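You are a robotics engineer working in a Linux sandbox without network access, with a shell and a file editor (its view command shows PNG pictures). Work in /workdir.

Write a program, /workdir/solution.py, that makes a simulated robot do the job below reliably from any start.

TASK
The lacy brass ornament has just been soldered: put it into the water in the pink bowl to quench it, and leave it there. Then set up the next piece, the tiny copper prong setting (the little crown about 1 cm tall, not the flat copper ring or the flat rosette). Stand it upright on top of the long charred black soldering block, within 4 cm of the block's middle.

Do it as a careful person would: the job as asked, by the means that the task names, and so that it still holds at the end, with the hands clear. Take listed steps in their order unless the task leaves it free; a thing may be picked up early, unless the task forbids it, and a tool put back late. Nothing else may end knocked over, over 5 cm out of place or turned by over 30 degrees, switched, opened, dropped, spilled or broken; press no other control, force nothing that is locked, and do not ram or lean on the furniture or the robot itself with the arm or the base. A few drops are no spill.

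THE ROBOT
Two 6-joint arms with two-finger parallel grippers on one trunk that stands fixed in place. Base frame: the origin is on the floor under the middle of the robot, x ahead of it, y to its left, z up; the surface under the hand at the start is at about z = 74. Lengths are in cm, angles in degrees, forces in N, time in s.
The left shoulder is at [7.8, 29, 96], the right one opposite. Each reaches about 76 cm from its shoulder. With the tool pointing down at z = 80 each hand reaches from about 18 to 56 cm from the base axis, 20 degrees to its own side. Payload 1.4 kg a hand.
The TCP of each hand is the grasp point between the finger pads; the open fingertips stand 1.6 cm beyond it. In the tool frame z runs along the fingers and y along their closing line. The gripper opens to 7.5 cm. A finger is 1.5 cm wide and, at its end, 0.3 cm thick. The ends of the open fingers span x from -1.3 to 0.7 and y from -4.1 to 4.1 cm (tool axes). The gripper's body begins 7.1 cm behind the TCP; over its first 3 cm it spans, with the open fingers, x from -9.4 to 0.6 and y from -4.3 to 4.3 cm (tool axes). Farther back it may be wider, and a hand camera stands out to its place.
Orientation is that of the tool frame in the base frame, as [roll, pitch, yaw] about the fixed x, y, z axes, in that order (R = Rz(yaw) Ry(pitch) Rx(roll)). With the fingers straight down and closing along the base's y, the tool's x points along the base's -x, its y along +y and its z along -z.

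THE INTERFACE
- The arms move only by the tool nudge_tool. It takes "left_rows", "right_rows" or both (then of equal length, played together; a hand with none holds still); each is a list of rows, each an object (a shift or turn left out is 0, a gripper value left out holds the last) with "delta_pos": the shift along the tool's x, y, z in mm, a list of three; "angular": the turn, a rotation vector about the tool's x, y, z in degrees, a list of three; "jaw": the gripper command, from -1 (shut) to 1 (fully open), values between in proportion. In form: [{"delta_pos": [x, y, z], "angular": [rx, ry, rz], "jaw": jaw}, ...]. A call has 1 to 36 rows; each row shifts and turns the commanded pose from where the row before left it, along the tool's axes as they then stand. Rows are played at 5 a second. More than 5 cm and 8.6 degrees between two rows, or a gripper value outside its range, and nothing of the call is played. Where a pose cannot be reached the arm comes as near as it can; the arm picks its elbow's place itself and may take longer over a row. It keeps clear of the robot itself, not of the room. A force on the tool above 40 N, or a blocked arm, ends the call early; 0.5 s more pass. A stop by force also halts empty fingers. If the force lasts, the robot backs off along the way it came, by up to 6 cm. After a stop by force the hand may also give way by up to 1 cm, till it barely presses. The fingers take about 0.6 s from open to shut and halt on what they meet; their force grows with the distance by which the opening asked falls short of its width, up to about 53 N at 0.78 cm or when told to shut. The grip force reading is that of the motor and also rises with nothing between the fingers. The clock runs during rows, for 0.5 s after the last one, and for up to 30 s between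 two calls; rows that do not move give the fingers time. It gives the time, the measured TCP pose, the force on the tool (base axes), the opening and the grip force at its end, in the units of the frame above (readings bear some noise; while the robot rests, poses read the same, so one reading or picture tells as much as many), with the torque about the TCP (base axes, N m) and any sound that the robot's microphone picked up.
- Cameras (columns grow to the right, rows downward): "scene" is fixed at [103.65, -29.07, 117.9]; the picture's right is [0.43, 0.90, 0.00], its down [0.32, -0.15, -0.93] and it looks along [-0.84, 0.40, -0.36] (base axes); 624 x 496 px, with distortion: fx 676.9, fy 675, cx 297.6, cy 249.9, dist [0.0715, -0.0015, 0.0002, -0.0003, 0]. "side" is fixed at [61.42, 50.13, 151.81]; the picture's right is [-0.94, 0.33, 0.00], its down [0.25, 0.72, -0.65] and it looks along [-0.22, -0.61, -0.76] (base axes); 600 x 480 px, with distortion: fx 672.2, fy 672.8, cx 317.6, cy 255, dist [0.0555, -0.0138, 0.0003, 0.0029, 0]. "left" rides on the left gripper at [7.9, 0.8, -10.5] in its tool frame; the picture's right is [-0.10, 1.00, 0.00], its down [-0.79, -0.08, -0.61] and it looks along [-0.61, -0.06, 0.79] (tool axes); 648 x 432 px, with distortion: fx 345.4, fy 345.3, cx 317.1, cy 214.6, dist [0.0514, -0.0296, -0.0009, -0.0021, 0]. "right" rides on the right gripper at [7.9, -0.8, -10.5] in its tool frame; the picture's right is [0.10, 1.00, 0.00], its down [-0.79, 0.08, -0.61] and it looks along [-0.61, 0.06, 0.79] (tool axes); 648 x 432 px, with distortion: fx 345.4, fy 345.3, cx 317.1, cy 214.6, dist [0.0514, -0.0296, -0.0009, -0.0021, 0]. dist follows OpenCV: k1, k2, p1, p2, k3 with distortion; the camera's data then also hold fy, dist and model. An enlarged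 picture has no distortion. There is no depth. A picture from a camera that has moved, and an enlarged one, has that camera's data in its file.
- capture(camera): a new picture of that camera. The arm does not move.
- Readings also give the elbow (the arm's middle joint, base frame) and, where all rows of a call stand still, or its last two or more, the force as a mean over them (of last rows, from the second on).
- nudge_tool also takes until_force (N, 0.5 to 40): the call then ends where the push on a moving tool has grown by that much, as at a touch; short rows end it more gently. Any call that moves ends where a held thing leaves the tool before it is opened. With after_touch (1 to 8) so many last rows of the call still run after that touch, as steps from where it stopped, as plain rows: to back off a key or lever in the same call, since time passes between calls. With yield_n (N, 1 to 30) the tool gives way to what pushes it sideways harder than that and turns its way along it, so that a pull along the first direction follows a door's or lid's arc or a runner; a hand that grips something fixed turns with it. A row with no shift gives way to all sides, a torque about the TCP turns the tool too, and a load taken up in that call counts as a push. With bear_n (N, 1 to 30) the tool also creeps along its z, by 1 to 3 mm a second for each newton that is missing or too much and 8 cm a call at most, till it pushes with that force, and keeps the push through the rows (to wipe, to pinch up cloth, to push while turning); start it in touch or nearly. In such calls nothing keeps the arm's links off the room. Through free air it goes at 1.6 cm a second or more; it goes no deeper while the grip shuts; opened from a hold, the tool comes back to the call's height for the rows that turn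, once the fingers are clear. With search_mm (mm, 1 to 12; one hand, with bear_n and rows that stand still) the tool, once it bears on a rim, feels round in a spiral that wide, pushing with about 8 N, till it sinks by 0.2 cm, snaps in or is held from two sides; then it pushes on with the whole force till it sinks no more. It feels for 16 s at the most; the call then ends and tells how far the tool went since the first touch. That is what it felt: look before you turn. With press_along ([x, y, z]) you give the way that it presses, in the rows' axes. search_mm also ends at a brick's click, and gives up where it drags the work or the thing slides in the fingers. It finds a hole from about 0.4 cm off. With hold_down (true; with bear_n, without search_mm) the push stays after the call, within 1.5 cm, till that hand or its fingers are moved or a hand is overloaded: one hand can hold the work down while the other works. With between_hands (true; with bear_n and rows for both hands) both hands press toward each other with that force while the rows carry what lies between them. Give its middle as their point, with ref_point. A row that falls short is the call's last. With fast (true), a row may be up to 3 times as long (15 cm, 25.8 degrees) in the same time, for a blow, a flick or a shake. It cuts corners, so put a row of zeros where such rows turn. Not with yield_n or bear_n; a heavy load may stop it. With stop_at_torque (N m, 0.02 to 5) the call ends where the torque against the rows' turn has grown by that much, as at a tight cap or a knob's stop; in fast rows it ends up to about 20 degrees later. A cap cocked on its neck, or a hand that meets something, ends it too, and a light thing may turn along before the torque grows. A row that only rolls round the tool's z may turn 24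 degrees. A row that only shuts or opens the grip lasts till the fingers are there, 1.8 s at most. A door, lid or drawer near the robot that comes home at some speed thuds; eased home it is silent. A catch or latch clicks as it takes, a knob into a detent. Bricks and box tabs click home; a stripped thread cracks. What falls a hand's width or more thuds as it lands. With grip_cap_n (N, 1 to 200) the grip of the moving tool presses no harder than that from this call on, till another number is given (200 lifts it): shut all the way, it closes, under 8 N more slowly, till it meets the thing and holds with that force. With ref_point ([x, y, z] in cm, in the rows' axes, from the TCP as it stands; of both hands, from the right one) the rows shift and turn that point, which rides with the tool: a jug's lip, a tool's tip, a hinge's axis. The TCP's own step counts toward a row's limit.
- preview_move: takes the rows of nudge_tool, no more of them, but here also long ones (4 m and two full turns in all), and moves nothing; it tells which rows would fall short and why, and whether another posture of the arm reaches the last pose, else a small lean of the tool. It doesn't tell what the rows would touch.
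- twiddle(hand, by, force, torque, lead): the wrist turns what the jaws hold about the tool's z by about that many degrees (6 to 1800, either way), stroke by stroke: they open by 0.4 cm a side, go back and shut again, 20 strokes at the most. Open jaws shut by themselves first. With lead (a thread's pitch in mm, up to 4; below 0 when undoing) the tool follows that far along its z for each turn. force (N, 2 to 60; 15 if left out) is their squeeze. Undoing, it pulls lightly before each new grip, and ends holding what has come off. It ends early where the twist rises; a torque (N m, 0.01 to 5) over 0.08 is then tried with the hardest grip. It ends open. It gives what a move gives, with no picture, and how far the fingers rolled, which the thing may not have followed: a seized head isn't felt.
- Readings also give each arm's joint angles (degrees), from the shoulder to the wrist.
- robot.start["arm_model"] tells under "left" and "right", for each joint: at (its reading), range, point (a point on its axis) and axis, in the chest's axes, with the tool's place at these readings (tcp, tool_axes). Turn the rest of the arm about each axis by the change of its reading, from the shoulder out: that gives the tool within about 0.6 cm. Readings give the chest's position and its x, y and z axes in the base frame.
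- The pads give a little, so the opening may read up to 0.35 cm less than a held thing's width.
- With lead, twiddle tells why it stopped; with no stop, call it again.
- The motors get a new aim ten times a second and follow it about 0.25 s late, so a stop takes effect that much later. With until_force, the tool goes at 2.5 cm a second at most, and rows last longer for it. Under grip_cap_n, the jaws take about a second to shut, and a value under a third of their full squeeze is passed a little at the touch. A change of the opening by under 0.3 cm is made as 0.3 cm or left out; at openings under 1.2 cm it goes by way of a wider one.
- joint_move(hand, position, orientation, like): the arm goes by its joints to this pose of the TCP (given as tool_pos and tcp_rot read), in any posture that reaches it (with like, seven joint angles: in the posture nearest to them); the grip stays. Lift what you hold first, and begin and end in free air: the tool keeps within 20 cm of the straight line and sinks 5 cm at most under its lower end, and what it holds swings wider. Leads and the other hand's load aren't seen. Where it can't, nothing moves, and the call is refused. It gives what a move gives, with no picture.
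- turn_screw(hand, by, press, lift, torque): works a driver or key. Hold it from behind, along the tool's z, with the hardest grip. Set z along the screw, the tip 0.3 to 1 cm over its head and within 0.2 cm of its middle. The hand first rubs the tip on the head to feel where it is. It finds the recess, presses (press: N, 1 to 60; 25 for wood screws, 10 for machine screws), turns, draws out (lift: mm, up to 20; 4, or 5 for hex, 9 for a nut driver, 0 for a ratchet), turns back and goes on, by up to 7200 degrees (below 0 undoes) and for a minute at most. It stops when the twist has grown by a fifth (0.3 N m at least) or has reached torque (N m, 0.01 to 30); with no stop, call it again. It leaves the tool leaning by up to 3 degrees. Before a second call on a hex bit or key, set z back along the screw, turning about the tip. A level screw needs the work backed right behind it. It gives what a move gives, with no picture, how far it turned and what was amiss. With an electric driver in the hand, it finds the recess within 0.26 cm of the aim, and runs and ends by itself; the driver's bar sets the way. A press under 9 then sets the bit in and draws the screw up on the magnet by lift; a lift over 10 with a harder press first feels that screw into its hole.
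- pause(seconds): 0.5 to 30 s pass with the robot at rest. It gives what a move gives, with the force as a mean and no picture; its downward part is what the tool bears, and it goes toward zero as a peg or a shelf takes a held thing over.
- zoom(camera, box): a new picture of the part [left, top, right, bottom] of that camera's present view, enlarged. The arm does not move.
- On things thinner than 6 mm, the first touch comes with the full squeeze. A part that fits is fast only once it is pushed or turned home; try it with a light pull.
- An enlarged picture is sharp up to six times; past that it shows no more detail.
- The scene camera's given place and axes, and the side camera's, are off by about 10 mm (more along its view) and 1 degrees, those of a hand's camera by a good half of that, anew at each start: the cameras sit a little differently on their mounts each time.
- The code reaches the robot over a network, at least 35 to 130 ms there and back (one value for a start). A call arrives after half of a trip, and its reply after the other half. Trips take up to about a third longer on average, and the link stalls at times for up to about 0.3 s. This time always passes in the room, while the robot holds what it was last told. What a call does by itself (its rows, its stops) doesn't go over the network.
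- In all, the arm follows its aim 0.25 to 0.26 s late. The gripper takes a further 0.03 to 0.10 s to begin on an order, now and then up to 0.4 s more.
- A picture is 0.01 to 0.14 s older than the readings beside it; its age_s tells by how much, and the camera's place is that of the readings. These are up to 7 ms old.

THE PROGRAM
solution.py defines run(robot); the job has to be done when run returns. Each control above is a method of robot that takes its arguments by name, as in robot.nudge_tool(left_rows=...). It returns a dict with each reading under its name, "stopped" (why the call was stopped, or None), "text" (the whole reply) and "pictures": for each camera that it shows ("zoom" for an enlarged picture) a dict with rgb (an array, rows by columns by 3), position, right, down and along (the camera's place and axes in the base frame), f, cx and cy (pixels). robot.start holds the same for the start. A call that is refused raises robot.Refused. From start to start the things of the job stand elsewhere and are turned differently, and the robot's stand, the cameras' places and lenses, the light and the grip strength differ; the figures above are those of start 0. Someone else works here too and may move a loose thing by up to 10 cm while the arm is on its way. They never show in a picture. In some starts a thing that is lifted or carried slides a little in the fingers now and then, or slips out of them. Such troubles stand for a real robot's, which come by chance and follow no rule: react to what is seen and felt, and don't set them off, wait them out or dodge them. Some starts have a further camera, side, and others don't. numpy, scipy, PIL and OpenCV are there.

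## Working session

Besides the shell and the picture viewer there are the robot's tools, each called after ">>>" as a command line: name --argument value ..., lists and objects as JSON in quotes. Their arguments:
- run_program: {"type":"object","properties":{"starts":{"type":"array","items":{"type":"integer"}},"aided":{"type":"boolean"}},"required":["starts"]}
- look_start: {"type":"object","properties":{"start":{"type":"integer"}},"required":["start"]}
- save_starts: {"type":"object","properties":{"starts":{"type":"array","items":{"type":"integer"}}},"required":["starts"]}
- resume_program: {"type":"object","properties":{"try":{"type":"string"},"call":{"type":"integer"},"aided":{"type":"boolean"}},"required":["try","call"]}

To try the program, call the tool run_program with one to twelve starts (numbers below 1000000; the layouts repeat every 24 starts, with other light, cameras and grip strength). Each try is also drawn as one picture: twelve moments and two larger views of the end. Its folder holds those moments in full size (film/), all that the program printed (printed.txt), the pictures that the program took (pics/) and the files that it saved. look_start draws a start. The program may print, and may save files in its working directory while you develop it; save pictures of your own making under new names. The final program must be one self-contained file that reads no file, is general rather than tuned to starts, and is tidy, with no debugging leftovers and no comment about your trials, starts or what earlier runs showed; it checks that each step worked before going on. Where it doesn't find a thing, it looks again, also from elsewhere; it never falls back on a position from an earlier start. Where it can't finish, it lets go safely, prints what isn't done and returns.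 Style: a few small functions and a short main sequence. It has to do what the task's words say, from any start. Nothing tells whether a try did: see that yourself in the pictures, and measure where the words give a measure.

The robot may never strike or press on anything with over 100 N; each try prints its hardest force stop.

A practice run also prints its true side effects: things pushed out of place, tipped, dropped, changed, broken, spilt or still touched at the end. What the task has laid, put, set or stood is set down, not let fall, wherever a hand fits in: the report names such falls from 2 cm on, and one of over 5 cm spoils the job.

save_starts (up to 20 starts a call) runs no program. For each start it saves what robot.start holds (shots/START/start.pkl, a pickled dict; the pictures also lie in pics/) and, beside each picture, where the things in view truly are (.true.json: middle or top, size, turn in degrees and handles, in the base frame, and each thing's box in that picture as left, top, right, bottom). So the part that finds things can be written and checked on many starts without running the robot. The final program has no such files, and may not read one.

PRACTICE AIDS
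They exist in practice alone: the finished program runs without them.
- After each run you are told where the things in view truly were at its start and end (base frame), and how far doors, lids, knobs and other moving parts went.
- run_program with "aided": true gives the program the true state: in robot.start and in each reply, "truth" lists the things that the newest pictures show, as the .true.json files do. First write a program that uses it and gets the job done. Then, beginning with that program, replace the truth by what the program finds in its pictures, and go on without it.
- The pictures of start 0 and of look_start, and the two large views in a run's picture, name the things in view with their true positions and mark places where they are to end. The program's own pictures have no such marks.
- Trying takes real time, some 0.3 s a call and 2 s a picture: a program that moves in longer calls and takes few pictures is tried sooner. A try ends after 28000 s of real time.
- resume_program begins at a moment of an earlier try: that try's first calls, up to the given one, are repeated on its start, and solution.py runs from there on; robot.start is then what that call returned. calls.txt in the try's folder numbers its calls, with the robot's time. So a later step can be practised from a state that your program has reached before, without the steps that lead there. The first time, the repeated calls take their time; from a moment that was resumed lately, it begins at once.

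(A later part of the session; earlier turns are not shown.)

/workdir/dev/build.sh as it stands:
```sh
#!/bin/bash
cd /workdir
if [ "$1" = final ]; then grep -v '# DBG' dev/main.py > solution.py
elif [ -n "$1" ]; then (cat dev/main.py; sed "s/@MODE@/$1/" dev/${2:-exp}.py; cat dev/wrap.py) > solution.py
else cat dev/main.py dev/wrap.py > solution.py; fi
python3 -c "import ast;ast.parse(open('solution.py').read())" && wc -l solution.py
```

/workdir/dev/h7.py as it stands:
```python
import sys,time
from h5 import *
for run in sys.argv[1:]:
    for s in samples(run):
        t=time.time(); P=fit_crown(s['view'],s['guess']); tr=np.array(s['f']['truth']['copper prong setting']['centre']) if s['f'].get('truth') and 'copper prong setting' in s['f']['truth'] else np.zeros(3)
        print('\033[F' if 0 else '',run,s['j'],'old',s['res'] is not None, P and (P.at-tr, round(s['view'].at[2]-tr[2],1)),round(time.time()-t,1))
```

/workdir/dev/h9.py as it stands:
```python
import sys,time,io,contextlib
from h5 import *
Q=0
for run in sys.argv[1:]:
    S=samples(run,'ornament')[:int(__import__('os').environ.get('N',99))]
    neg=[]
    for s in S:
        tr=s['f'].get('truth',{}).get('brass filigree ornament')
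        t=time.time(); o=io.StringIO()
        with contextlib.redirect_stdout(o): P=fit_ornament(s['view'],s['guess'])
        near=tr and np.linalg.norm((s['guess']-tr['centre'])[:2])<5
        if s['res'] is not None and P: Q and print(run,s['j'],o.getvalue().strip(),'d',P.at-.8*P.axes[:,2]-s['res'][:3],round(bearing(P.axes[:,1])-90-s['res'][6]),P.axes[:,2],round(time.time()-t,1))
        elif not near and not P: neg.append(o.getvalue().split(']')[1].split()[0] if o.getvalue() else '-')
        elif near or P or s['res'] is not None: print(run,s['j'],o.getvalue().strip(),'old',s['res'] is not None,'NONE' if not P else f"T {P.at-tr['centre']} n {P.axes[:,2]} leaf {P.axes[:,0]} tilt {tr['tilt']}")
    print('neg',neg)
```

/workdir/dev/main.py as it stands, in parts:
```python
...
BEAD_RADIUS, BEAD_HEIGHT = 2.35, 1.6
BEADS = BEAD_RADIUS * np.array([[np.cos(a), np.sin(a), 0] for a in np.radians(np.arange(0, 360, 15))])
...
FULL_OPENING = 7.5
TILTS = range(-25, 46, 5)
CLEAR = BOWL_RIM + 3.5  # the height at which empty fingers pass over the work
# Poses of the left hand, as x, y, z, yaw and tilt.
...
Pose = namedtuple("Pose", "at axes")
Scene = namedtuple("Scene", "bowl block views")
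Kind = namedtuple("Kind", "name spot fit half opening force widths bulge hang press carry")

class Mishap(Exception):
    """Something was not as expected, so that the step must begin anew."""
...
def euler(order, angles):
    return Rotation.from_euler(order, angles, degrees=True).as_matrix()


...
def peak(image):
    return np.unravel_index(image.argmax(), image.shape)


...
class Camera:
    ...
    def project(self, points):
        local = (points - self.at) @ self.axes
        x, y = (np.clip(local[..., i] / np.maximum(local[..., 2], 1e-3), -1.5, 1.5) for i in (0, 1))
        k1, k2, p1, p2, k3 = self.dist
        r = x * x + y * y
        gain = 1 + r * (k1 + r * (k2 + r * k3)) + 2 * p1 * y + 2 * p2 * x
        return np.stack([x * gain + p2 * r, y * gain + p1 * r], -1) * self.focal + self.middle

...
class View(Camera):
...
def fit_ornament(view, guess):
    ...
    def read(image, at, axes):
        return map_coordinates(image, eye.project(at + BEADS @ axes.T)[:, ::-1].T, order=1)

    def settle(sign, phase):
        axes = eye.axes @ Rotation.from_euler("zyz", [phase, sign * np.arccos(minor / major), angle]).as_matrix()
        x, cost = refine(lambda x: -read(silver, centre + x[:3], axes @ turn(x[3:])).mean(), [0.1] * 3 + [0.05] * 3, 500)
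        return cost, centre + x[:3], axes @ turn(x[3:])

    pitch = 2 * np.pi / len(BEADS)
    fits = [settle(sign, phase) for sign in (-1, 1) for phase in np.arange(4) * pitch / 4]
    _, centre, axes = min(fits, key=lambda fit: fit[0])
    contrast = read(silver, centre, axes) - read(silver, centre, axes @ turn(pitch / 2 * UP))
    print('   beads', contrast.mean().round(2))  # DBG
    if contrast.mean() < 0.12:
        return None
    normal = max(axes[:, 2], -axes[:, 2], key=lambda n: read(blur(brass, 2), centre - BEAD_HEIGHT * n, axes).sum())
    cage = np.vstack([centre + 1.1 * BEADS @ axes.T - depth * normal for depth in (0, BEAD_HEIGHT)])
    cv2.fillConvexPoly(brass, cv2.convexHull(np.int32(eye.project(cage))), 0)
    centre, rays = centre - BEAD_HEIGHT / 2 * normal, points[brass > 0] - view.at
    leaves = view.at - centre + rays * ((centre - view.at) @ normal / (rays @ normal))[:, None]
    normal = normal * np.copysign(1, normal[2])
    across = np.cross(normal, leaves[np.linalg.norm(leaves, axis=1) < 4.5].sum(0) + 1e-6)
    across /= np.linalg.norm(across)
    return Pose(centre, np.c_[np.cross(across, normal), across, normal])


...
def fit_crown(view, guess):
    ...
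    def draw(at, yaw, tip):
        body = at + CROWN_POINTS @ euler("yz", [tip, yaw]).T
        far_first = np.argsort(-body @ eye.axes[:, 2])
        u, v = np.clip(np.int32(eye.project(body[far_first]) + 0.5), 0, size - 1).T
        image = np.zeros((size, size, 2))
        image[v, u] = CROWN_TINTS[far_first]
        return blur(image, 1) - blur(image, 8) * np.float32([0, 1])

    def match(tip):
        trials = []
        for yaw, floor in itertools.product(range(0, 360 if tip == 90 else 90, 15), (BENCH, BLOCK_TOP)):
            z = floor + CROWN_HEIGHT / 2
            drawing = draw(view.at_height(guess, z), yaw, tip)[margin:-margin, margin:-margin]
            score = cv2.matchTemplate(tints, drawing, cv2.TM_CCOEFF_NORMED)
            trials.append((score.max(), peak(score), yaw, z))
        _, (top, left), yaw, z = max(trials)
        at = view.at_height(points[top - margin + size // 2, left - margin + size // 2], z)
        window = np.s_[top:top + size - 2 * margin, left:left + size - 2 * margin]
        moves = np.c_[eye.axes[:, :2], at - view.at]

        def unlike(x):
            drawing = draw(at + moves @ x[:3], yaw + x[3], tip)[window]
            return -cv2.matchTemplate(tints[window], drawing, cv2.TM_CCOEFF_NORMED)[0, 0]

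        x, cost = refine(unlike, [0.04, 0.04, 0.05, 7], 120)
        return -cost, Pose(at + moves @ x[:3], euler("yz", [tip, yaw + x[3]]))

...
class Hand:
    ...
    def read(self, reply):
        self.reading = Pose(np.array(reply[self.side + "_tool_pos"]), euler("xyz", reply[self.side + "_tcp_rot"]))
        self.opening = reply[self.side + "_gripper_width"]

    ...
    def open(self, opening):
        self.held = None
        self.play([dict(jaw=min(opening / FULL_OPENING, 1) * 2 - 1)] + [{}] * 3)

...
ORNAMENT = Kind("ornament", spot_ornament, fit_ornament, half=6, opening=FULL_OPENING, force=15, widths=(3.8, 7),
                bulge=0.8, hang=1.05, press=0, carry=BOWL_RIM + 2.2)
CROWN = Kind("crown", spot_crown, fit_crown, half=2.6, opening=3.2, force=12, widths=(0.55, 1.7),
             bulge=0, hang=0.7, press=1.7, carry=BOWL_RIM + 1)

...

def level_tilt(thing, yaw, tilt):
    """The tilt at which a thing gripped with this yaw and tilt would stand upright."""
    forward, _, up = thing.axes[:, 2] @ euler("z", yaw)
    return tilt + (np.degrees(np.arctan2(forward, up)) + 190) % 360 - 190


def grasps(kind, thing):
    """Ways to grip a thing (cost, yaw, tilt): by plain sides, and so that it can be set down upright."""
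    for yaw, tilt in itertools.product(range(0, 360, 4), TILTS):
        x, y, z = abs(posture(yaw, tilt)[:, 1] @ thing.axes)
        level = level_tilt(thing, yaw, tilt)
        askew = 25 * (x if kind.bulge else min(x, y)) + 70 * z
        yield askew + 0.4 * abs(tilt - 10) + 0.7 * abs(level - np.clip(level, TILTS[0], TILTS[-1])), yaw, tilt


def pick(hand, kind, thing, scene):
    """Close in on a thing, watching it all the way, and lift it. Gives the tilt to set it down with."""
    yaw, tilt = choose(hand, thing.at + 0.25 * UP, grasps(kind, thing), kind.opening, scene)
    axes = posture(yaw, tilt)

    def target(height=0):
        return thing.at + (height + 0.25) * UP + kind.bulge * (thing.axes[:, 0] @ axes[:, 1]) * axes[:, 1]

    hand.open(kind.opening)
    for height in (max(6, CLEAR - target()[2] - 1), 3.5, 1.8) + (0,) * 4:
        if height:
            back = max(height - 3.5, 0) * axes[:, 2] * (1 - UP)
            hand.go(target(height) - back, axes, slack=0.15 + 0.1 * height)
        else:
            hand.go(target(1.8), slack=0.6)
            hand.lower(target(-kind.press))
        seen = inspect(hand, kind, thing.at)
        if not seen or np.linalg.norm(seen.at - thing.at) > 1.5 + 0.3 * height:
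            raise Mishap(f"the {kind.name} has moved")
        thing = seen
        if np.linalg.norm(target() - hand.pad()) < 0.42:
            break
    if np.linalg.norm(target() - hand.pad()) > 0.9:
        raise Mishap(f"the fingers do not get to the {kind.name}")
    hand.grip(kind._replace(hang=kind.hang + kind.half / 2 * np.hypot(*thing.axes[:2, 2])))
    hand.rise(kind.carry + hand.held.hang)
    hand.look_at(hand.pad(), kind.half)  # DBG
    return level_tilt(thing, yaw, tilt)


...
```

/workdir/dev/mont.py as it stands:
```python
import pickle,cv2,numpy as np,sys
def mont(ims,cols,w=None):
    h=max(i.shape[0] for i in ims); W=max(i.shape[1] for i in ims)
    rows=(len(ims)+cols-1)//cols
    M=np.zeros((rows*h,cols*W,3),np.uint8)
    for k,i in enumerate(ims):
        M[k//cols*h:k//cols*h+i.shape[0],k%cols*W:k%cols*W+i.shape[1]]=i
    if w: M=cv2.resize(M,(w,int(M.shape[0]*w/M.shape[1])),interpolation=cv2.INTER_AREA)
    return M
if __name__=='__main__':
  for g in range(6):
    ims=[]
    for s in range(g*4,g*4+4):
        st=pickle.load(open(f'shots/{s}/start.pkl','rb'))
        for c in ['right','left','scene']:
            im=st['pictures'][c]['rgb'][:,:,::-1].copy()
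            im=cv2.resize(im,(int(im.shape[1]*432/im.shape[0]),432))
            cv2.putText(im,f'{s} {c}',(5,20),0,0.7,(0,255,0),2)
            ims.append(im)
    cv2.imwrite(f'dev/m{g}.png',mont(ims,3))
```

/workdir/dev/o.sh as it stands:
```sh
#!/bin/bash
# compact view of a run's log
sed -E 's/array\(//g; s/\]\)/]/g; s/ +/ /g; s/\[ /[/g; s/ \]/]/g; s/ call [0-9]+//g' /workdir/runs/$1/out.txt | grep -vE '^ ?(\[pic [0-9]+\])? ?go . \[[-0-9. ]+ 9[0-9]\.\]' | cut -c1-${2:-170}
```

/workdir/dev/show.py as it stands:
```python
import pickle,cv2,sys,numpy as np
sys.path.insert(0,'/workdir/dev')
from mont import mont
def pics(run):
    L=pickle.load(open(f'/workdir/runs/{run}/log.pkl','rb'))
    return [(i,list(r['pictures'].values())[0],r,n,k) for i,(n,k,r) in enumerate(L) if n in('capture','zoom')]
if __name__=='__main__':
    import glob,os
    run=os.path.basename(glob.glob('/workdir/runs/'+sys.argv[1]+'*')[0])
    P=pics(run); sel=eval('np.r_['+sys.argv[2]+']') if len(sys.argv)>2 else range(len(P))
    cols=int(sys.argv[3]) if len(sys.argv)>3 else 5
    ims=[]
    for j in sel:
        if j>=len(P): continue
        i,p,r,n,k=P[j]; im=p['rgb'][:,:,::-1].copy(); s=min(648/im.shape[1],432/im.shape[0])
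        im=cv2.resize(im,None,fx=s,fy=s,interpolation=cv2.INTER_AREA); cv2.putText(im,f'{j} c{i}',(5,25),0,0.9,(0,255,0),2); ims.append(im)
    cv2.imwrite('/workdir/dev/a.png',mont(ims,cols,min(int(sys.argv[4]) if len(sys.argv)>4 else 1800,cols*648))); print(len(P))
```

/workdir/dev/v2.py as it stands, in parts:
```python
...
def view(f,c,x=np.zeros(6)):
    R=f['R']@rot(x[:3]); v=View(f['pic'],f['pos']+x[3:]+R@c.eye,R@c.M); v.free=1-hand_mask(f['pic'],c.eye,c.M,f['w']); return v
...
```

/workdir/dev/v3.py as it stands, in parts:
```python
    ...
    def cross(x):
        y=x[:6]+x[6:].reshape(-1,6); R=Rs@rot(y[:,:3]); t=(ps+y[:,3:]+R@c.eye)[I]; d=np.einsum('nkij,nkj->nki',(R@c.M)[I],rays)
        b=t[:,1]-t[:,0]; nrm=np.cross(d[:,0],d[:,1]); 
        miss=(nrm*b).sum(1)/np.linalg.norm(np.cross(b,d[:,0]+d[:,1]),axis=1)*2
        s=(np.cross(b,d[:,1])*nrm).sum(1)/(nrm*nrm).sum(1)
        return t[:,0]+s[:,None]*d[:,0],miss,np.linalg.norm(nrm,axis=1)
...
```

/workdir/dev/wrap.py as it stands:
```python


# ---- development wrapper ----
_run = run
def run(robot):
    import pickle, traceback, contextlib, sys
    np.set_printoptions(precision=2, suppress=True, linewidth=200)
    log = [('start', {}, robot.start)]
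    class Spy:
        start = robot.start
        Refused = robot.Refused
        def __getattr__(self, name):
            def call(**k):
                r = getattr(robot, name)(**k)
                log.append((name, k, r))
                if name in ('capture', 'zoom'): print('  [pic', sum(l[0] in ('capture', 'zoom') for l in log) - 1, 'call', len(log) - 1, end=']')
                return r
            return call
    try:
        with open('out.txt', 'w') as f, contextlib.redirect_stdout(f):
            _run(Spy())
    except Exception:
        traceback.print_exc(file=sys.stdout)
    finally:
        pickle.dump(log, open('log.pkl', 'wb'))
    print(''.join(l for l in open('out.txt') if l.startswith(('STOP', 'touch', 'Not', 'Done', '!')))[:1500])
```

```bash
cd /workdir && python3 dev/show.py 011_start13 18,19,20,21 4 400 2>&1 | tail -2; cp dev/a.png dev/b.png; python3 dev/show.py 011_start16 42,52,53,54 4 400 2>&1 | tail -2; python3 -c "
import cv2,numpy as np
a,b=cv2.imread('dev/a.png'),cv2.imread('dev/b.png'); cv2.imwrite('dev/a.png',np.vstack([b,a]))"
```

```text
87
127
```

View /workdir/dev/a.png

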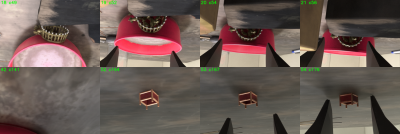

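```bash
cd /workdir && python3 dev/show.py 011_start13 18,19,20,21 4 1500 >/dev/null; cp dev/a.png dev/b.png; python3 dev/show.py 011_start16 42,52,53,54 4 1500 >/dev/null; python3 -c "
import cv2,numpy as np
a,b=cv2.imread('dev/a.png'),cv2.imread('dev/b.png'); cv2.imwrite('dev/a.png',np.vstack([b,a]))"
```

```text
(no output)
```

View /workdir/dev/a.png

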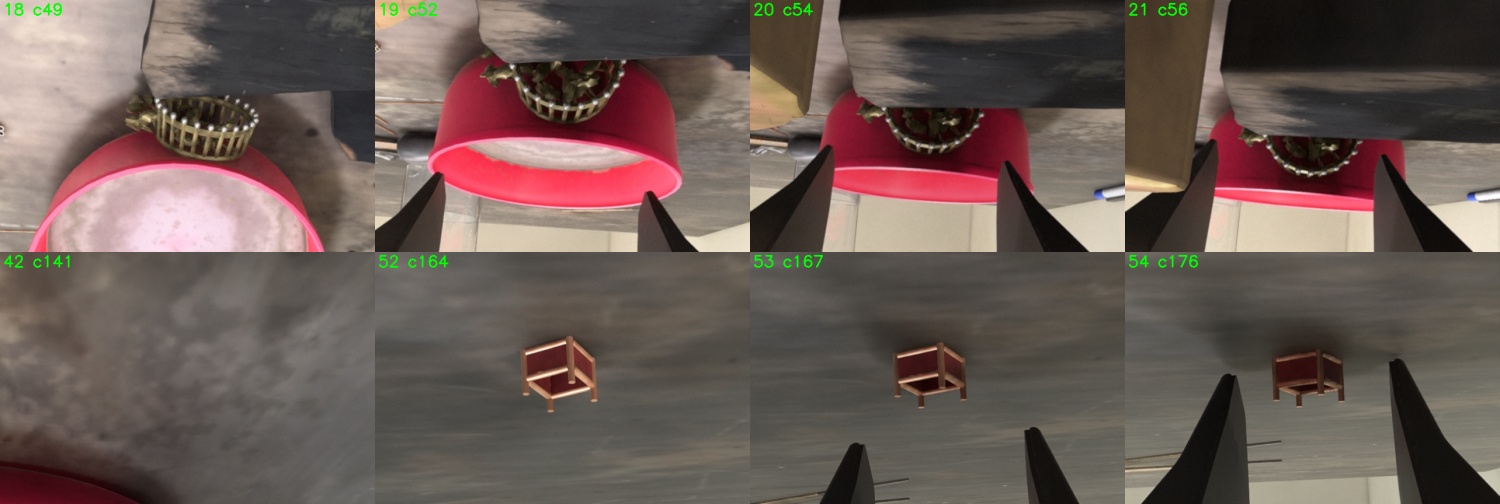

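```bash
cd /workdir/dev && python3 - <<'E'
s=open('main.py').read()
def rep(a,b):
    global s
    assert s.count(a)==1,(s.count(a),a)
    s=s.replace(a,b)
old=s[s.index("    normal = max(axes[:, 2], -axes[:, 2]"):s.index("    across = np.cross(normal, leaves[")]
rep(old,'''    normal = max(axes[:, 2], -axes[:, 2], key=lambda normal: (cage(normal) * (brass - 0.4)).sum())
    rays = points[brass > cage(normal)] - view.at
    centre = centre - BEAD_HEIGHT / 2 * normal
    leaves = view.at - centre + rays * ((centre - view.at) @ normal / (rays @ normal))[:, None]
''')
rep('''    pitch = 2 * np.pi / len(BEADS)
''','''    def cage(normal):
        corners = np.vstack([centre + 1.1 * BEADS @ axes.T - depth * normal for depth in (0, BEAD_HEIGHT)])
        return cv2.fillConvexPoly(np.zeros_like(brass), cv2.convexHull(np.int32(eye.project(corners))), 1)

    pitch = 2 * np.pi / len(BEADS)
''')
old=s[s.index("        for yaw, floor in itertools.product("):s.index("        window = np.s_[top:top")]
rep(old,'''        for yaw, depth in itertools.product(range(0, 360 if tip == 90 else 90, 15), (1, 0.85)):
            drawing = draw(view.at + depth * (guess - view.at), yaw, tip)[margin:-margin, margin:-margin]
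            score = cv2.matchTemplate(tints, drawing, cv2.TM_CCOEFF_NORMED)
            trials.append((score.max(), peak(score), yaw, depth))
        _, (top, left), yaw, depth = max(trials)
        at = view.at + depth * (points[top - margin + size // 2, left - margin + size // 2] - view.at)
''')
rep("at + moves @ x[:3], yaw + x[3], tip)[window]","at + moves @ x[:3].clip(-0.2, 0.2), yaw + x[3], tip)[window]")
rep("Pose(at + moves @ x[:3], euler","Pose(at + moves @ x[:3].clip(-0.2, 0.2), euler")
old=s[s.index("def level_tilt("):s.index("def grasps(")]
rep(old,'''def level_tilt(kind, thing, yaw, tilt):
    """The tilt at which a thing gripped with this yaw and tilt would stand as it should."""
    forward, _, up = thing.axes[:, 2] @ euler("z", yaw)
    return (tilt + np.degrees(np.arctan2(forward, up)) - EASY_TILT + kind.flip / 2) % kind.flip - kind.flip / 2 + EASY_TILT


''')
s=s.replace("level_tilt(thing, yaw, tilt)","level_tilt(kind, thing, yaw, tilt)").replace("abs(tilt - 10)","abs(tilt - EASY_TILT)")
rep("TILTS = range(-25, 46, 5)\n","TILTS, EASY_TILT = range(-25, 46, 5), 10\n")
rep("bulge hang press carry","bulge flip hang press carry")
rep("bulge=0.8, hang","bulge=0.8, flip=180, hang"); rep("bulge=0, hang","bulge=0, flip=360, hang")
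rep('''        if not seen or np.linalg.norm(seen.at - thing.at) > 1.5 + 0.3 * height:
            raise Mishap(f"the {kind.name} has moved")
        thing = seen
''','''        if np.linalg.norm(seen.at - thing.at) > 1.5 + 0.3 * height if seen else height > 2:
            raise Mishap(f"the {kind.name} has moved")
        thing = seen or thing
''')
open('main.py','w').write(s)
s=open('h9.py').read()
s=s.replace("Q=0","Q=int(__import__('os').environ.get('Q',0))").replace("'d',P.at-.8*P.axes[:,2]-s['res'][:3]","'d',P.at-tr['centre']")
open('h9.py','w').write(s)
E
Q=1 N=9 python3 h9.py 011_start13 011_start16| cut -c1-150; python3 h7.py 011_start16 | head -20| paste - - | sed 's/array//g; s/np.float64//g';  python3 h7.py 011_start9 | paste - - | sed 's/array//g; s/np.float64//g'; ./o.sh 011_start9 | sed -n '/drop at .48/,$p' | grep -E "seen|choose|grip|lower"
```

```text
011_start13 6 beads 0.36 d [-0.15  0.82 -0.03] 0 [0.01 0.   1.  ] 0.3
011_start13 7 beads 0.41 d [-0.19  0.68 -0.05] 0 [-0.   -0.01  1.  ] 0.4
011_start13 8 beads 0.42 d [-0.18  0.65 -0.02] 0 [ 0.01 -0.01  1.  ] 0.3
011_start13 9 beads 0.41 d [-0.16  0.6  -0.05] 0 [ 0.02 -0.01  1.  ] 0.3
011_start13 10 beads 0.41 d [-0.02  0.53 -0.06] 0 [ 0.   -0.01  1.  ] 0.3
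011_start13 18 beads 0.27 d [-0.24  0.68  0.17] -183 [-0.99  0.06 -0.11] 0.3
011_start13 19 beads 0.1 old True NONE
011_start13 20 beads 0.15 d [ 0.13  0.63 -0.18] 208 [-0.99  0.05 -0.1 ] 0.3
011_start13 21 beads 0.03 old False NONE
neg []
011_start16 6 beads 0.37 d [0.32 0.83 0.03] 0 [ 0.   -0.01  1.  ] 0.3
011_start16 7 beads 0.42 d [0.55 1.32 0.34] 0 [-0.   -0.01  1.  ] 0.4
011_start16 8 beads 0.43 d [0.5  1.36 0.34] 0 [-0.01 -0.    1.  ] 0.4
011_start16 9 beads 0.43 d [0.51 1.38 0.35] 0 [-0.01 -0.01  1.  ] 0.4
011_start16 10 beads 0.44 d [0.54 1.36 0.32] 0 [-0.01 -0.01  1.  ] 0.3
   crown [0.18 0.23 0.17]	 011_start16 39 old False None 1.7
   crown [0.92 0.8  0.87]	 011_start16 40 old True (([ 0.3 ,  0.15, -0.51]), (31.7)) 1.7
   crown [0.93 0.8  0.89]	 011_start16 41 old True (([0.31, 0.26, 0.11]), (11.4)) 1.6
   crown [0.36 0.54 0.5 ]	 011_start16 42 old False None 1.7
   crown [0.19 0.23 0.15]	 011_start16 49 old False None 2.0
   crown [0.89 0.77 0.85]	 011_start16 50 old True (([ 0.81,  0.08, -0.76]), (32.0)) 2.5
   crown [0.94 0.73 0.88]	 011_start16 51 old True (([ 0.29,  0.71, -0.19]), (10.4)) 1.9
   crown [0.95 0.64 0.88]	 011_start16 52 old True (([ 0.25,  0.63, -0.25]), (5.7)) 2.0
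   crown [0.95 0.67 0.89]	 011_start16 53 old True (([ 0.27,  0.5 , -0.31]), (4.0)) 1.6
   crown [0.93 0.74 0.89]	 011_start16 54 old False (([ 0.15,  0.42, -0.28]), (2.3)) 1.5
   crown [0.18 0.24 0.23]	 011_start9 38 old False None 1.3
   crown [0.46 0.47 0.5 ]	 011_start9 39 old False None 1.3
   crown [0.93 0.9  0.88]	 011_start9 40 old True (([ 0.55, -0.18, -0.76]), (32.4)) 1.4
   crown [0.95 0.89 0.89]	 011_start9 41 old True (([ 0.17,  0.05, -0.01]), (14.9)) 1.3
   crown [0.96 0.91 0.9 ]	 011_start9 42 old True (([ 0.2 ,  0.04, -0.02]), (10.7)) 1.3
   crown [0.95 0.86 0.9 ]	 011_start9 43 old True (([0.07, 0.03, 0.01]), (9.1)) 1.3
   crown [0.96 0.73 0.91]	 011_start9 44 old True (([-0.13, -0.04,  0.1 ]), (7.1)) 1.3
   crown [0.16 0.24 0.17]	 011_start9 52 old False None 1.4
   crown [0.45 0.47 0.5 ]	 011_start9 53 old False None 1.4
   crown [0.93 0.85 0.88]	 011_start9 54 old True (([ 0.28, -0.07, -0.49]), (32.3)) 1.3
   crown [0.95 0.82 0.9 ]	 011_start9 55 old True (([ 0.14,  0.1 , -0.01]), (15.9)) 1.4
   crown [0.96 0.91 0.9 ]	 011_start9 56 old True (([ 0.12,  0.09, -0.03]), (11.6)) 1.3
   crown [0.95 0.9  0.9 ]	 011_start9 57 old True (([0.01, 0.04, 0.02]), (9.8)) 1.4
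   crown [0.95 0.84 0.91]	 011_start9 58 old True (([-0.01, -0.16, -0.04]), (8.1)) 1.3
   crown [0.88 0.66 0.86]	 011_start9 68 old True (([ 0.03,  0.02, -0.24]), (28.8)) 1.3
 seen crown guess [38.42 1.68 77.84] None
 seen crown guess [55.88 -30.38 74.45] None
 seen crown guess [55.75 9.38 74.45] ([56.24, 9.47, 73.91], [22.52, -0.89, -22.23], 15, [0., 0., 1.])
 choose [4.65 16. 20.] 6.6 crowding 0.0
 seen crown guess [56.24 9.47 73.91] ([56.11, 9.6 , 74.42], [1.6 , 0.87, -7.97], 15, [0., 0., 1.])
 seen crown guess [56.11 9.6 74.42] ([56.1 , 9.59, 74.39], [0.18, -0.12, -3.63], 14, [0., 0., 1.])
 seen crown guess [56.1 9.59 74.39] ([55.95, 9.54, 74.47], [-0.28, -0.1 , -1.89], 14, [0., 0., 1.])
 lower [76.36 76.14 75.75 75.29 74.97 74.68 74.65 74.64 74.62] err [0.11 -0.07 1.67]
 seen crown guess [55.95 9.54 74.47] ([56.05, 9.35, 74.32], [-0.01, -0.12, -0.37], 14, [0., 0., 1.])
 grip 1.08
 [pic 59] choose [0. -41.16 20.] 0.0 crowding 0.0
 lower [79.95 79.55 79.16 78.73 78.37 78.03 78.01 77.99 77.95 77.92] err [0.02 -0.02 5.02]
 seen crown guess [38.73 1.28 77.84] ([38.59, 1.73, 77.51], [4.87, -8.68, -18.64], 49, [0., 0., 1.])Traceback (most recent call last):
  File "/workdir/dev/h9.py", line 13, in <module>
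    elif not near and not P: neg.append(o.getvalue().split(']')[1].split()[0] if o.getvalue() else '-')
                                        ~~~~~~~~~~~~~~~~~~~~~~~^^^
IndexError: list index out of range
```

```bash
cd /workdir/dev && sed -i "s/o.getvalue().split(']')\[1\].split()\[0\]/o.getvalue().split()[1]/" h9.py && ./build.sh crown
```

```text
842 solution.py
```

>>> run_program --starts '[17,18,19,20,21]' --aided true

```text
start 17: the program ran to its end; ended at 150 s after 115 calls; force stops 0; side effects: none; picture: runs/012_start17/film.png
truly, at the start (base frame, cm): brass filigree ornament middle [35.7, -4.9, 78.2], turned -98.0 degrees; pink quench bowl middle [49.0, -8.0, 76.8], turned -90.0 degrees; copper prong setting middle [49.5, 17.2, 74.4], turned -47.0 degrees; charred soldering block middle [33.6, 6.8, 76.1], turned -90.0 degrees; round wooden block middle [30.3, -12.5, 78.1], turned -90.0 degrees; flux brush middle [23.7, -6.4, 76.8], turned -91.0 degrees; sooted clay tile middle [28.9, 7.4, 74.4], turned -90.0 degrees; flux dish middle [23.9, -8.6, 75.5], turned -90.0 degrees; broken black tile middle [38.7, 9.8, 74.4], turned -90.0 degrees; steel binding wire middle [29.0, -21.0, 74.0], turned -90.0 degrees; copper halo ring middle [23.5, -17.8, 74.1], turned -90.0 degrees; tiny copper rosette middle [43.5, -18.1, 74.1], turned -90.0 degrees; jump ring middle [31.5, -25.2, 74.0], turned -90.0 degrees; bent wire snippet middle [33.9, -27.7, 74.0], turned -90.0 degrees; chain nose pliers handle middle [23.4, -26.7, 74.5], turned to 0.0 degrees (shut 0.0, open 35.0); chain nose pliers middle [26.2, -26.6, 74.5], turned -90.0 degrees
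truly, at the end (base frame, cm): brass filigree ornament middle [35.7, -4.9, 78.2], turned -98.0 degrees; pink quench bowl middle [49.0, -8.0, 76.8], turned -90.0 degrees; copper prong setting middle [33.5, 6.7, 77.8], turned -41.0 degrees; charred soldering block middle [33.7, 6.8, 76.1], turned -90.0 degrees; bright copper wire middle [31.2, -36.4, 74.2], turned -90.0 degrees; chain nose pliers middle [26.2, -26.6, 74.5], turned -90.0 degrees; clay crucible middle [35.5, -38.2, 75.4], turned -98.0 degrees; brass square middle [31.6, -34.4, 74.0], turned -90.0 degrees; thick copper wire middle [32.2, -36.9, 74.1], turned -90.0 degrees; fine copper wire middle [29.2, -38.3, 74.0], turned -90.0 degrees; bent copper strip middle [29.6, -29.9, 74.0], turned -90.0 degrees; bright copper wire middle [34.1, -33.9, 74.1], turned -90.0 degrees; chain nose pliers handle middle [23.4, -26.7, 74.5], turned to 0.0 degrees (shut 0.0, open 35.0); bent wire snippet middle [33.9, -27.7, 74.0], turned -90.0 degrees; rusty chasing punch middle [29.4, -44.2, 74.6], turned -90.0 degrees; jump ring middle [31.5, -25.2, 74.0], turned -90.0 degrees
truly, parts that move: chain nose pliers handle turns from 0 (shut) to 35 (open) degrees: 0 at the start, 0 to 0 on the way, 0 at the end
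! drop at [48.78 16.74 81.55] 0.035171549745806205
! dropped on purpose
Done: the ornament lies in the water and the crown stands on the block.

start 18: the program ran to its end; ended at 428 s after 362 calls; force stops 0; side effects: none; picture: runs/012_start18/film.png
truly, at the start (base frame, cm): brass filigree ornament middle [35.4, -9.1, 78.2], turned -90.0 degrees; pink quench bowl middle [49.0, -13.0, 76.8], turned -90.0 degrees; copper prong setting middle [52.9, 14.6, 74.4], turned -169.0 degrees; charred soldering block middle [33.6, 1.8, 76.1], turned -90.0 degrees; round wooden block middle [30.3, -17.5, 78.1], turned -90.0 degrees; flux brush middle [23.7, -11.4, 76.8], turned -91.0 degrees; flux dish middle [23.9, -13.6, 75.5], turned -90.0 degrees; sooted clay tile middle [28.9, 2.4, 74.4], turned -90.0 degrees; copper halo ring middle [23.5, -22.8, 74.1], turned -90.0 degrees; broken black tile middle [38.7, 4.8, 74.4], turned -90.0 degrees; steel binding wire middle [29.0, -26.0, 74.0], turned -90.0 degrees; tiny copper rosette middle [43.5, -23.1, 74.1], turned -90.0 degrees; jump ring middle [31.5, -30.2, 74.0], turned -90.0 degrees; chain nose pliers handle middle [23.4, -31.7, 74.5], turned to 0.0 degrees (shut 0.0, open 35.0); chain nose pliers middle [26.2, -31.6, 74.5], turned -90.0 degrees; bent wire snippet middle [33.9, -32.7, 74.0], turned -90.0 degrees
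truly, at the end (base frame, cm): brass filigree ornament middle [35.5, -9.0, 78.2], turned -90.0 degrees; pink quench bowl middle [49.0, -13.0, 76.8], turned -90.0 degrees; copper prong setting middle [34.4, 0.7, 77.8], turned 135.0 degrees; charred soldering block middle [33.7, 1.8, 76.1], turned -90.0 degrees; chain nose pliers middle [26.2, -31.6, 74.5], turned -90.0 degrees; bent copper strip middle [29.6, -34.9, 74.0], turned -90.0 degrees; chain nose pliers handle middle [23.4, -31.7, 74.5], turned to 0.0 degrees (shut 0.0, open 35.0); jump ring middle [31.5, -30.2, 74.0], turned -90.0 degrees; brass square middle [31.6, -39.4, 74.0], turned -90.0 degrees; bright copper wire middle [31.2, -41.4, 74.2], turned -90.0 degrees; bright copper wire middle [34.1, -38.9, 74.1], turned -90.0 degrees; steel binding wire middle [29.0, -26.0, 74.0], turned -90.0 degrees; thick copper wire middle [32.2, -41.9, 74.1], turned -90.0 degrees; clay crucible middle [35.5, -43.2, 75.4], turned -98.0 degrees; fine copper wire middle [29.2, -43.3, 74.0], turned -90.0 degrees; round wooden block middle [30.3, -17.5, 78.1], turned -90.0 degrees
truly, parts that move: chain nose pliers handle turns from 0 (shut) to 35 (open) degrees: 0 at the start, 0 to 0 on the way, 0 at the end; blue lined tool drawer slides from 0 (shut) to 330 (open) mm: 0 at the start, 0 to 0 on the way, 0 at the end
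! drop at [47.88 11.23 81.35] 0.2798674552590437
! dropped on purpose
! the crown has moved
Done: the ornament lies in the water and the crown stands on the block.

start 19: the program ran to its end; ended at 158 s after 125 calls; force stops 0; side effects: setting tipped; picture: runs/012_start19/film.png
truly, at the start (base frame, cm): brass filigree ornament middle [35.4, -9.1, 78.2], turned -90.0 degrees; pink quench bowl middle [49.0, -13.0, 76.8], turned -90.0 degrees; copper prong setting middle [59.0, 9.7, 74.4], turned 22.0 degrees; charred soldering block middle [33.6, 1.8, 76.1], turned -90.0 degrees; round wooden block middle [30.3, -17.5, 78.1], turned -90.0 degrees; flux brush middle [23.7, -11.4, 76.8], turned -91.0 degrees; flux dish middle [23.9, -13.6, 75.5], turned -90.0 degrees; sooted clay tile middle [28.9, 2.4, 74.4], turned -90.0 degrees; copper halo ring middle [23.5, -22.8, 74.1], turned -90.0 degrees; broken black tile middle [38.7, 4.8, 74.4], turned -90.0 degrees; steel binding wire middle [29.0, -26.0, 74.0], turned -90.0 degrees; jump ring middle [31.5, -30.2, 74.0], turned -90.0 degrees; tiny copper rosette middle [43.5, -23.1, 74.1], turned -90.0 degrees; chain nose pliers handle middle [23.4, -31.7, 74.5], turned to 0.0 degrees (shut 0.0, open 35.0); chain nose pliers middle [26.2, -31.6, 74.5], turned -90.0 degrees; bent wire snippet middle [33.9, -32.7, 74.0], turned -90.0 degrees
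truly, at the end (base frame, cm): brass filigree ornament middle [35.4, -9.1, 78.2], turned -90.0 degrees; pink quench bowl middle [49.0, -13.0, 76.8], turned -90.0 degrees; copper prong setting middle [33.3, 1.7, 77.8], turned -135.0 degrees; charred soldering block middle [33.6, 1.8, 76.1], turned -90.0 degrees; chain nose pliers middle [26.2, -31.6, 74.5], turned -90.0 degrees; bent copper strip middle [29.6, -34.9, 74.0], turned -90.0 degrees; chain nose pliers handle middle [23.4, -31.7, 74.5], turned to 0.0 degrees (shut 0.0, open 35.0); jump ring middle [31.5, -30.2, 74.0], turned -90.0 degrees; brass square middle [31.6, -39.4, 74.0], turned -90.0 degrees; bright copper wire middle [31.2, -41.4, 74.2], turned -90.0 degrees; bright copper wire middle [34.1, -38.9, 74.1], turned -90.0 degrees; thick copper wire middle [32.2, -41.9, 74.1], turned -90.0 degrees; steel binding wire middle [29.0, -26.0, 74.0], turned -90.0 degrees; clay crucible middle [35.5, -43.2, 75.4], turned -98.0 degrees; fine copper wire middle [29.2, -43.3, 74.0], turned -90.0 degrees; round wooden block middle [30.3, -17.5, 78.1], turned -90.0 degrees
truly, parts that move: chain nose pliers handle turns from 0 (shut) to 35 (open) degrees: 0 at the start, 0 to 0 on the way, 0 at the end; blue lined tool drawer slides from 0 (shut) to 330 (open) mm: 0 at the start, 0 to 0 on the way, 0 at the end
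! drop at [50.66  7.56 81.3 ] 0.3386492852134905
! dropped on purpose
Done: the ornament lies in the water and the crown stands on the block.

start 20: the program ran to its end; ended at 436 s after 392 calls; force stops 0; side effects: none; picture: runs/012_start20/film.png
truly, at the start (base frame, cm): brass filigree ornament middle [40.4, -4.1, 78.2], turned -90.0 degrees; pink quench bowl middle [54.0, -8.0, 76.8], turned -90.0 degrees; copper prong setting middle [58.3, 14.9, 74.4], turned 45.0 degrees; charred soldering block middle [38.6, 6.8, 76.1], turned -90.0 degrees; round wooden block middle [35.3, -12.5, 78.1], turned -90.0 degrees; flux brush middle [28.7, -6.4, 76.8], turned -91.0 degrees; flux dish middle [28.9, -8.6, 75.5], turned -90.0 degrees; copper halo ring middle [28.5, -17.8, 74.1], turned -90.0 degrees; sooted clay tile middle [33.9, 7.4, 74.4], turned -90.0 degrees; steel binding wire middle [34.0, -21.0, 74.0], turned -90.0 degrees; chain nose pliers handle middle [28.4, -26.7, 74.5], turned to 0.0 degrees (shut 0.0, open 35.0); broken black tile middle [43.7, 9.8, 74.4], turned -90.0 degrees; jump ring middle [36.5, -25.2, 74.0], turned -90.0 degrees; chain nose pliers middle [31.2, -26.6, 74.5], turned -90.0 degrees; bent copper strip middle [34.6, -29.9, 74.0], turned -90.0 degrees; tiny copper rosette middle [48.5, -18.1, 74.1], turned -90.0 degrees
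truly, at the end (base frame, cm): brass filigree ornament middle [40.3, -4.0, 78.2], turned -90.0 degrees; pink quench bowl middle [54.0, -8.0, 76.8], turned -90.0 degrees; copper prong setting middle [39.2, 6.9, 77.8], turned -98.0 degrees; charred soldering block middle [38.5, 6.9, 76.1], turned -90.0 degrees; chain nose pliers middle [31.2, -26.6, 74.5], turned -90.0 degrees; chain nose pliers handle middle [28.4, -26.7, 74.5], turned to 0.0 degrees (shut 0.0, open 35.0); fine copper wire middle [34.2, -38.3, 74.0], turned -90.0 degrees; bent copper strip middle [34.6, -29.9, 74.0], turned -90.0 degrees; bright copper wire middle [36.2, -36.4, 74.2], turned -90.0 degrees; brass square middle [36.6, -34.4, 74.0], turned -90.0 degrees; thick copper wire middle [37.2, -36.9, 74.1], turned -90.0 degrees; clay crucible middle [40.5, -38.2, 75.4], turned -98.0 degrees; rusty chasing punch middle [34.4, -44.2, 74.6], turned -90.0 degrees; bright copper wire middle [39.1, -33.9, 74.1], turned -90.0 degrees; fine copper wire middle [35.1, -43.9, 74.0], turned -90.0 degrees; fine copper wire middle [34.9, -44.2, 74.0], turned -90.0 degrees
truly, parts that move: chain nose pliers handle turns from 0 (shut) to 35 (open) degrees: 0 at the start, 0 to 0 on the way, 0 at the end; blue lined tool drawer slides from 0 (shut) to 330 (open) mm: 0 at the start, 0 to 0 on the way, 0 at the end
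! drop at [48.53  9.78 81.38] 0.507669440802709
! dropped on purpose
! the fingers do not get to the crown
Done: the ornament lies in the water and the crown stands on the block.

start 21: the program ran to its end; ended at 475 s after 316 calls; force stops 0; side effects: setting was dropped, not set down; copper prong setting was let fall 6 cm into its place; picture: runs/012_start21/film.png
truly, at the start (base frame, cm): brass filigree ornament middle [35.4, -4.1, 78.2], turned -90.0 degrees; pink quench bowl middle [49.0, -8.0, 76.8], turned -90.0 degrees; copper prong setting middle [59.0, 6.1, 74.4], turned 4.0 degrees; charred soldering block middle [33.6, 6.8, 76.1], turned -90.0 degrees; round wooden block middle [30.3, -12.5, 78.1], turned -90.0 degrees; flux brush middle [23.7, -6.4, 76.8], turned -91.0 degrees; flux dish middle [23.9, -8.6, 75.5], turned -90.0 degrees; sooted clay tile middle [28.9, 7.4, 74.4], turned -90.0 degrees; steel binding wire middle [29.0, -21.0, 74.0], turned -90.0 degrees; copper halo ring middle [23.5, -17.8, 74.1], turned -90.0 degrees; broken black tile middle [38.7, 9.8, 74.4], turned -90.0 degrees; jump ring middle [31.5, -25.2, 74.0], turned -90.0 degrees; tiny copper rosette middle [43.5, -18.1, 74.1], turned -90.0 degrees; chain nose pliers handle middle [23.4, -26.7, 74.5], turned to 0.0 degrees (shut 0.0, open 35.0); bent wire snippet middle [33.9, -27.7, 74.0], turned -90.0 degrees; chain nose pliers middle [26.2, -26.6, 74.5], turned -90.0 degrees
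truly, at the end (base frame, cm): brass filigree ornament middle [35.4, -4.1, 78.2], turned -90.0 degrees; pink quench bowl middle [49.0, -8.0, 76.8], turned -90.0 degrees; copper prong setting middle [55.8, -3.7, 74.4], turned 16.0 degrees; charred soldering block middle [33.6, 6.8, 76.1], turned -90.0 degrees; bright copper wire middle [31.2, -36.4, 74.2], turned -90.0 degrees; clay crucible middle [35.5, -38.2, 75.4], turned -98.0 degrees; brass square middle [31.6, -34.4, 74.0], turned -90.0 degrees; chain nose pliers middle [26.2, -26.6, 74.5], turned -90.0 degrees; thick copper wire middle [32.2, -36.9, 74.1], turned -90.0 degrees; fine copper wire middle [29.2, -38.3, 74.0], turned -90.0 degrees; bent copper strip middle [29.6, -29.9, 74.0], turned -90.0 degrees; bright copper wire middle [34.1, -33.9, 74.1], turned -90.0 degrees; chain nose pliers handle middle [23.4, -26.7, 74.5], turned to 0.0 degrees (shut 0.0, open 35.0); rusty chasing punch middle [29.4, -44.2, 74.6], turned -90.0 degrees; bent wire snippet middle [33.9, -27.7, 74.0], turned -90.0 degrees; jump ring middle [31.5, -25.2, 74.0], turned -90.0 degrees
truly, parts that move: chain nose pliers handle turns from 0 (shut) to 35 (open) degrees: 0 at the start, 0 to 0 on the way, 0 at the end
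! the crown has moved
! drop at [54.62  0.73 81.61] 0.040035641650717775
! dropped on purpose
! the crown has moved
! the crown has moved
! the crown has moved
! the crown has moved
! the crown has moved
! the crown has moved
Not done: setting up the crown, since the crown has moved.
```

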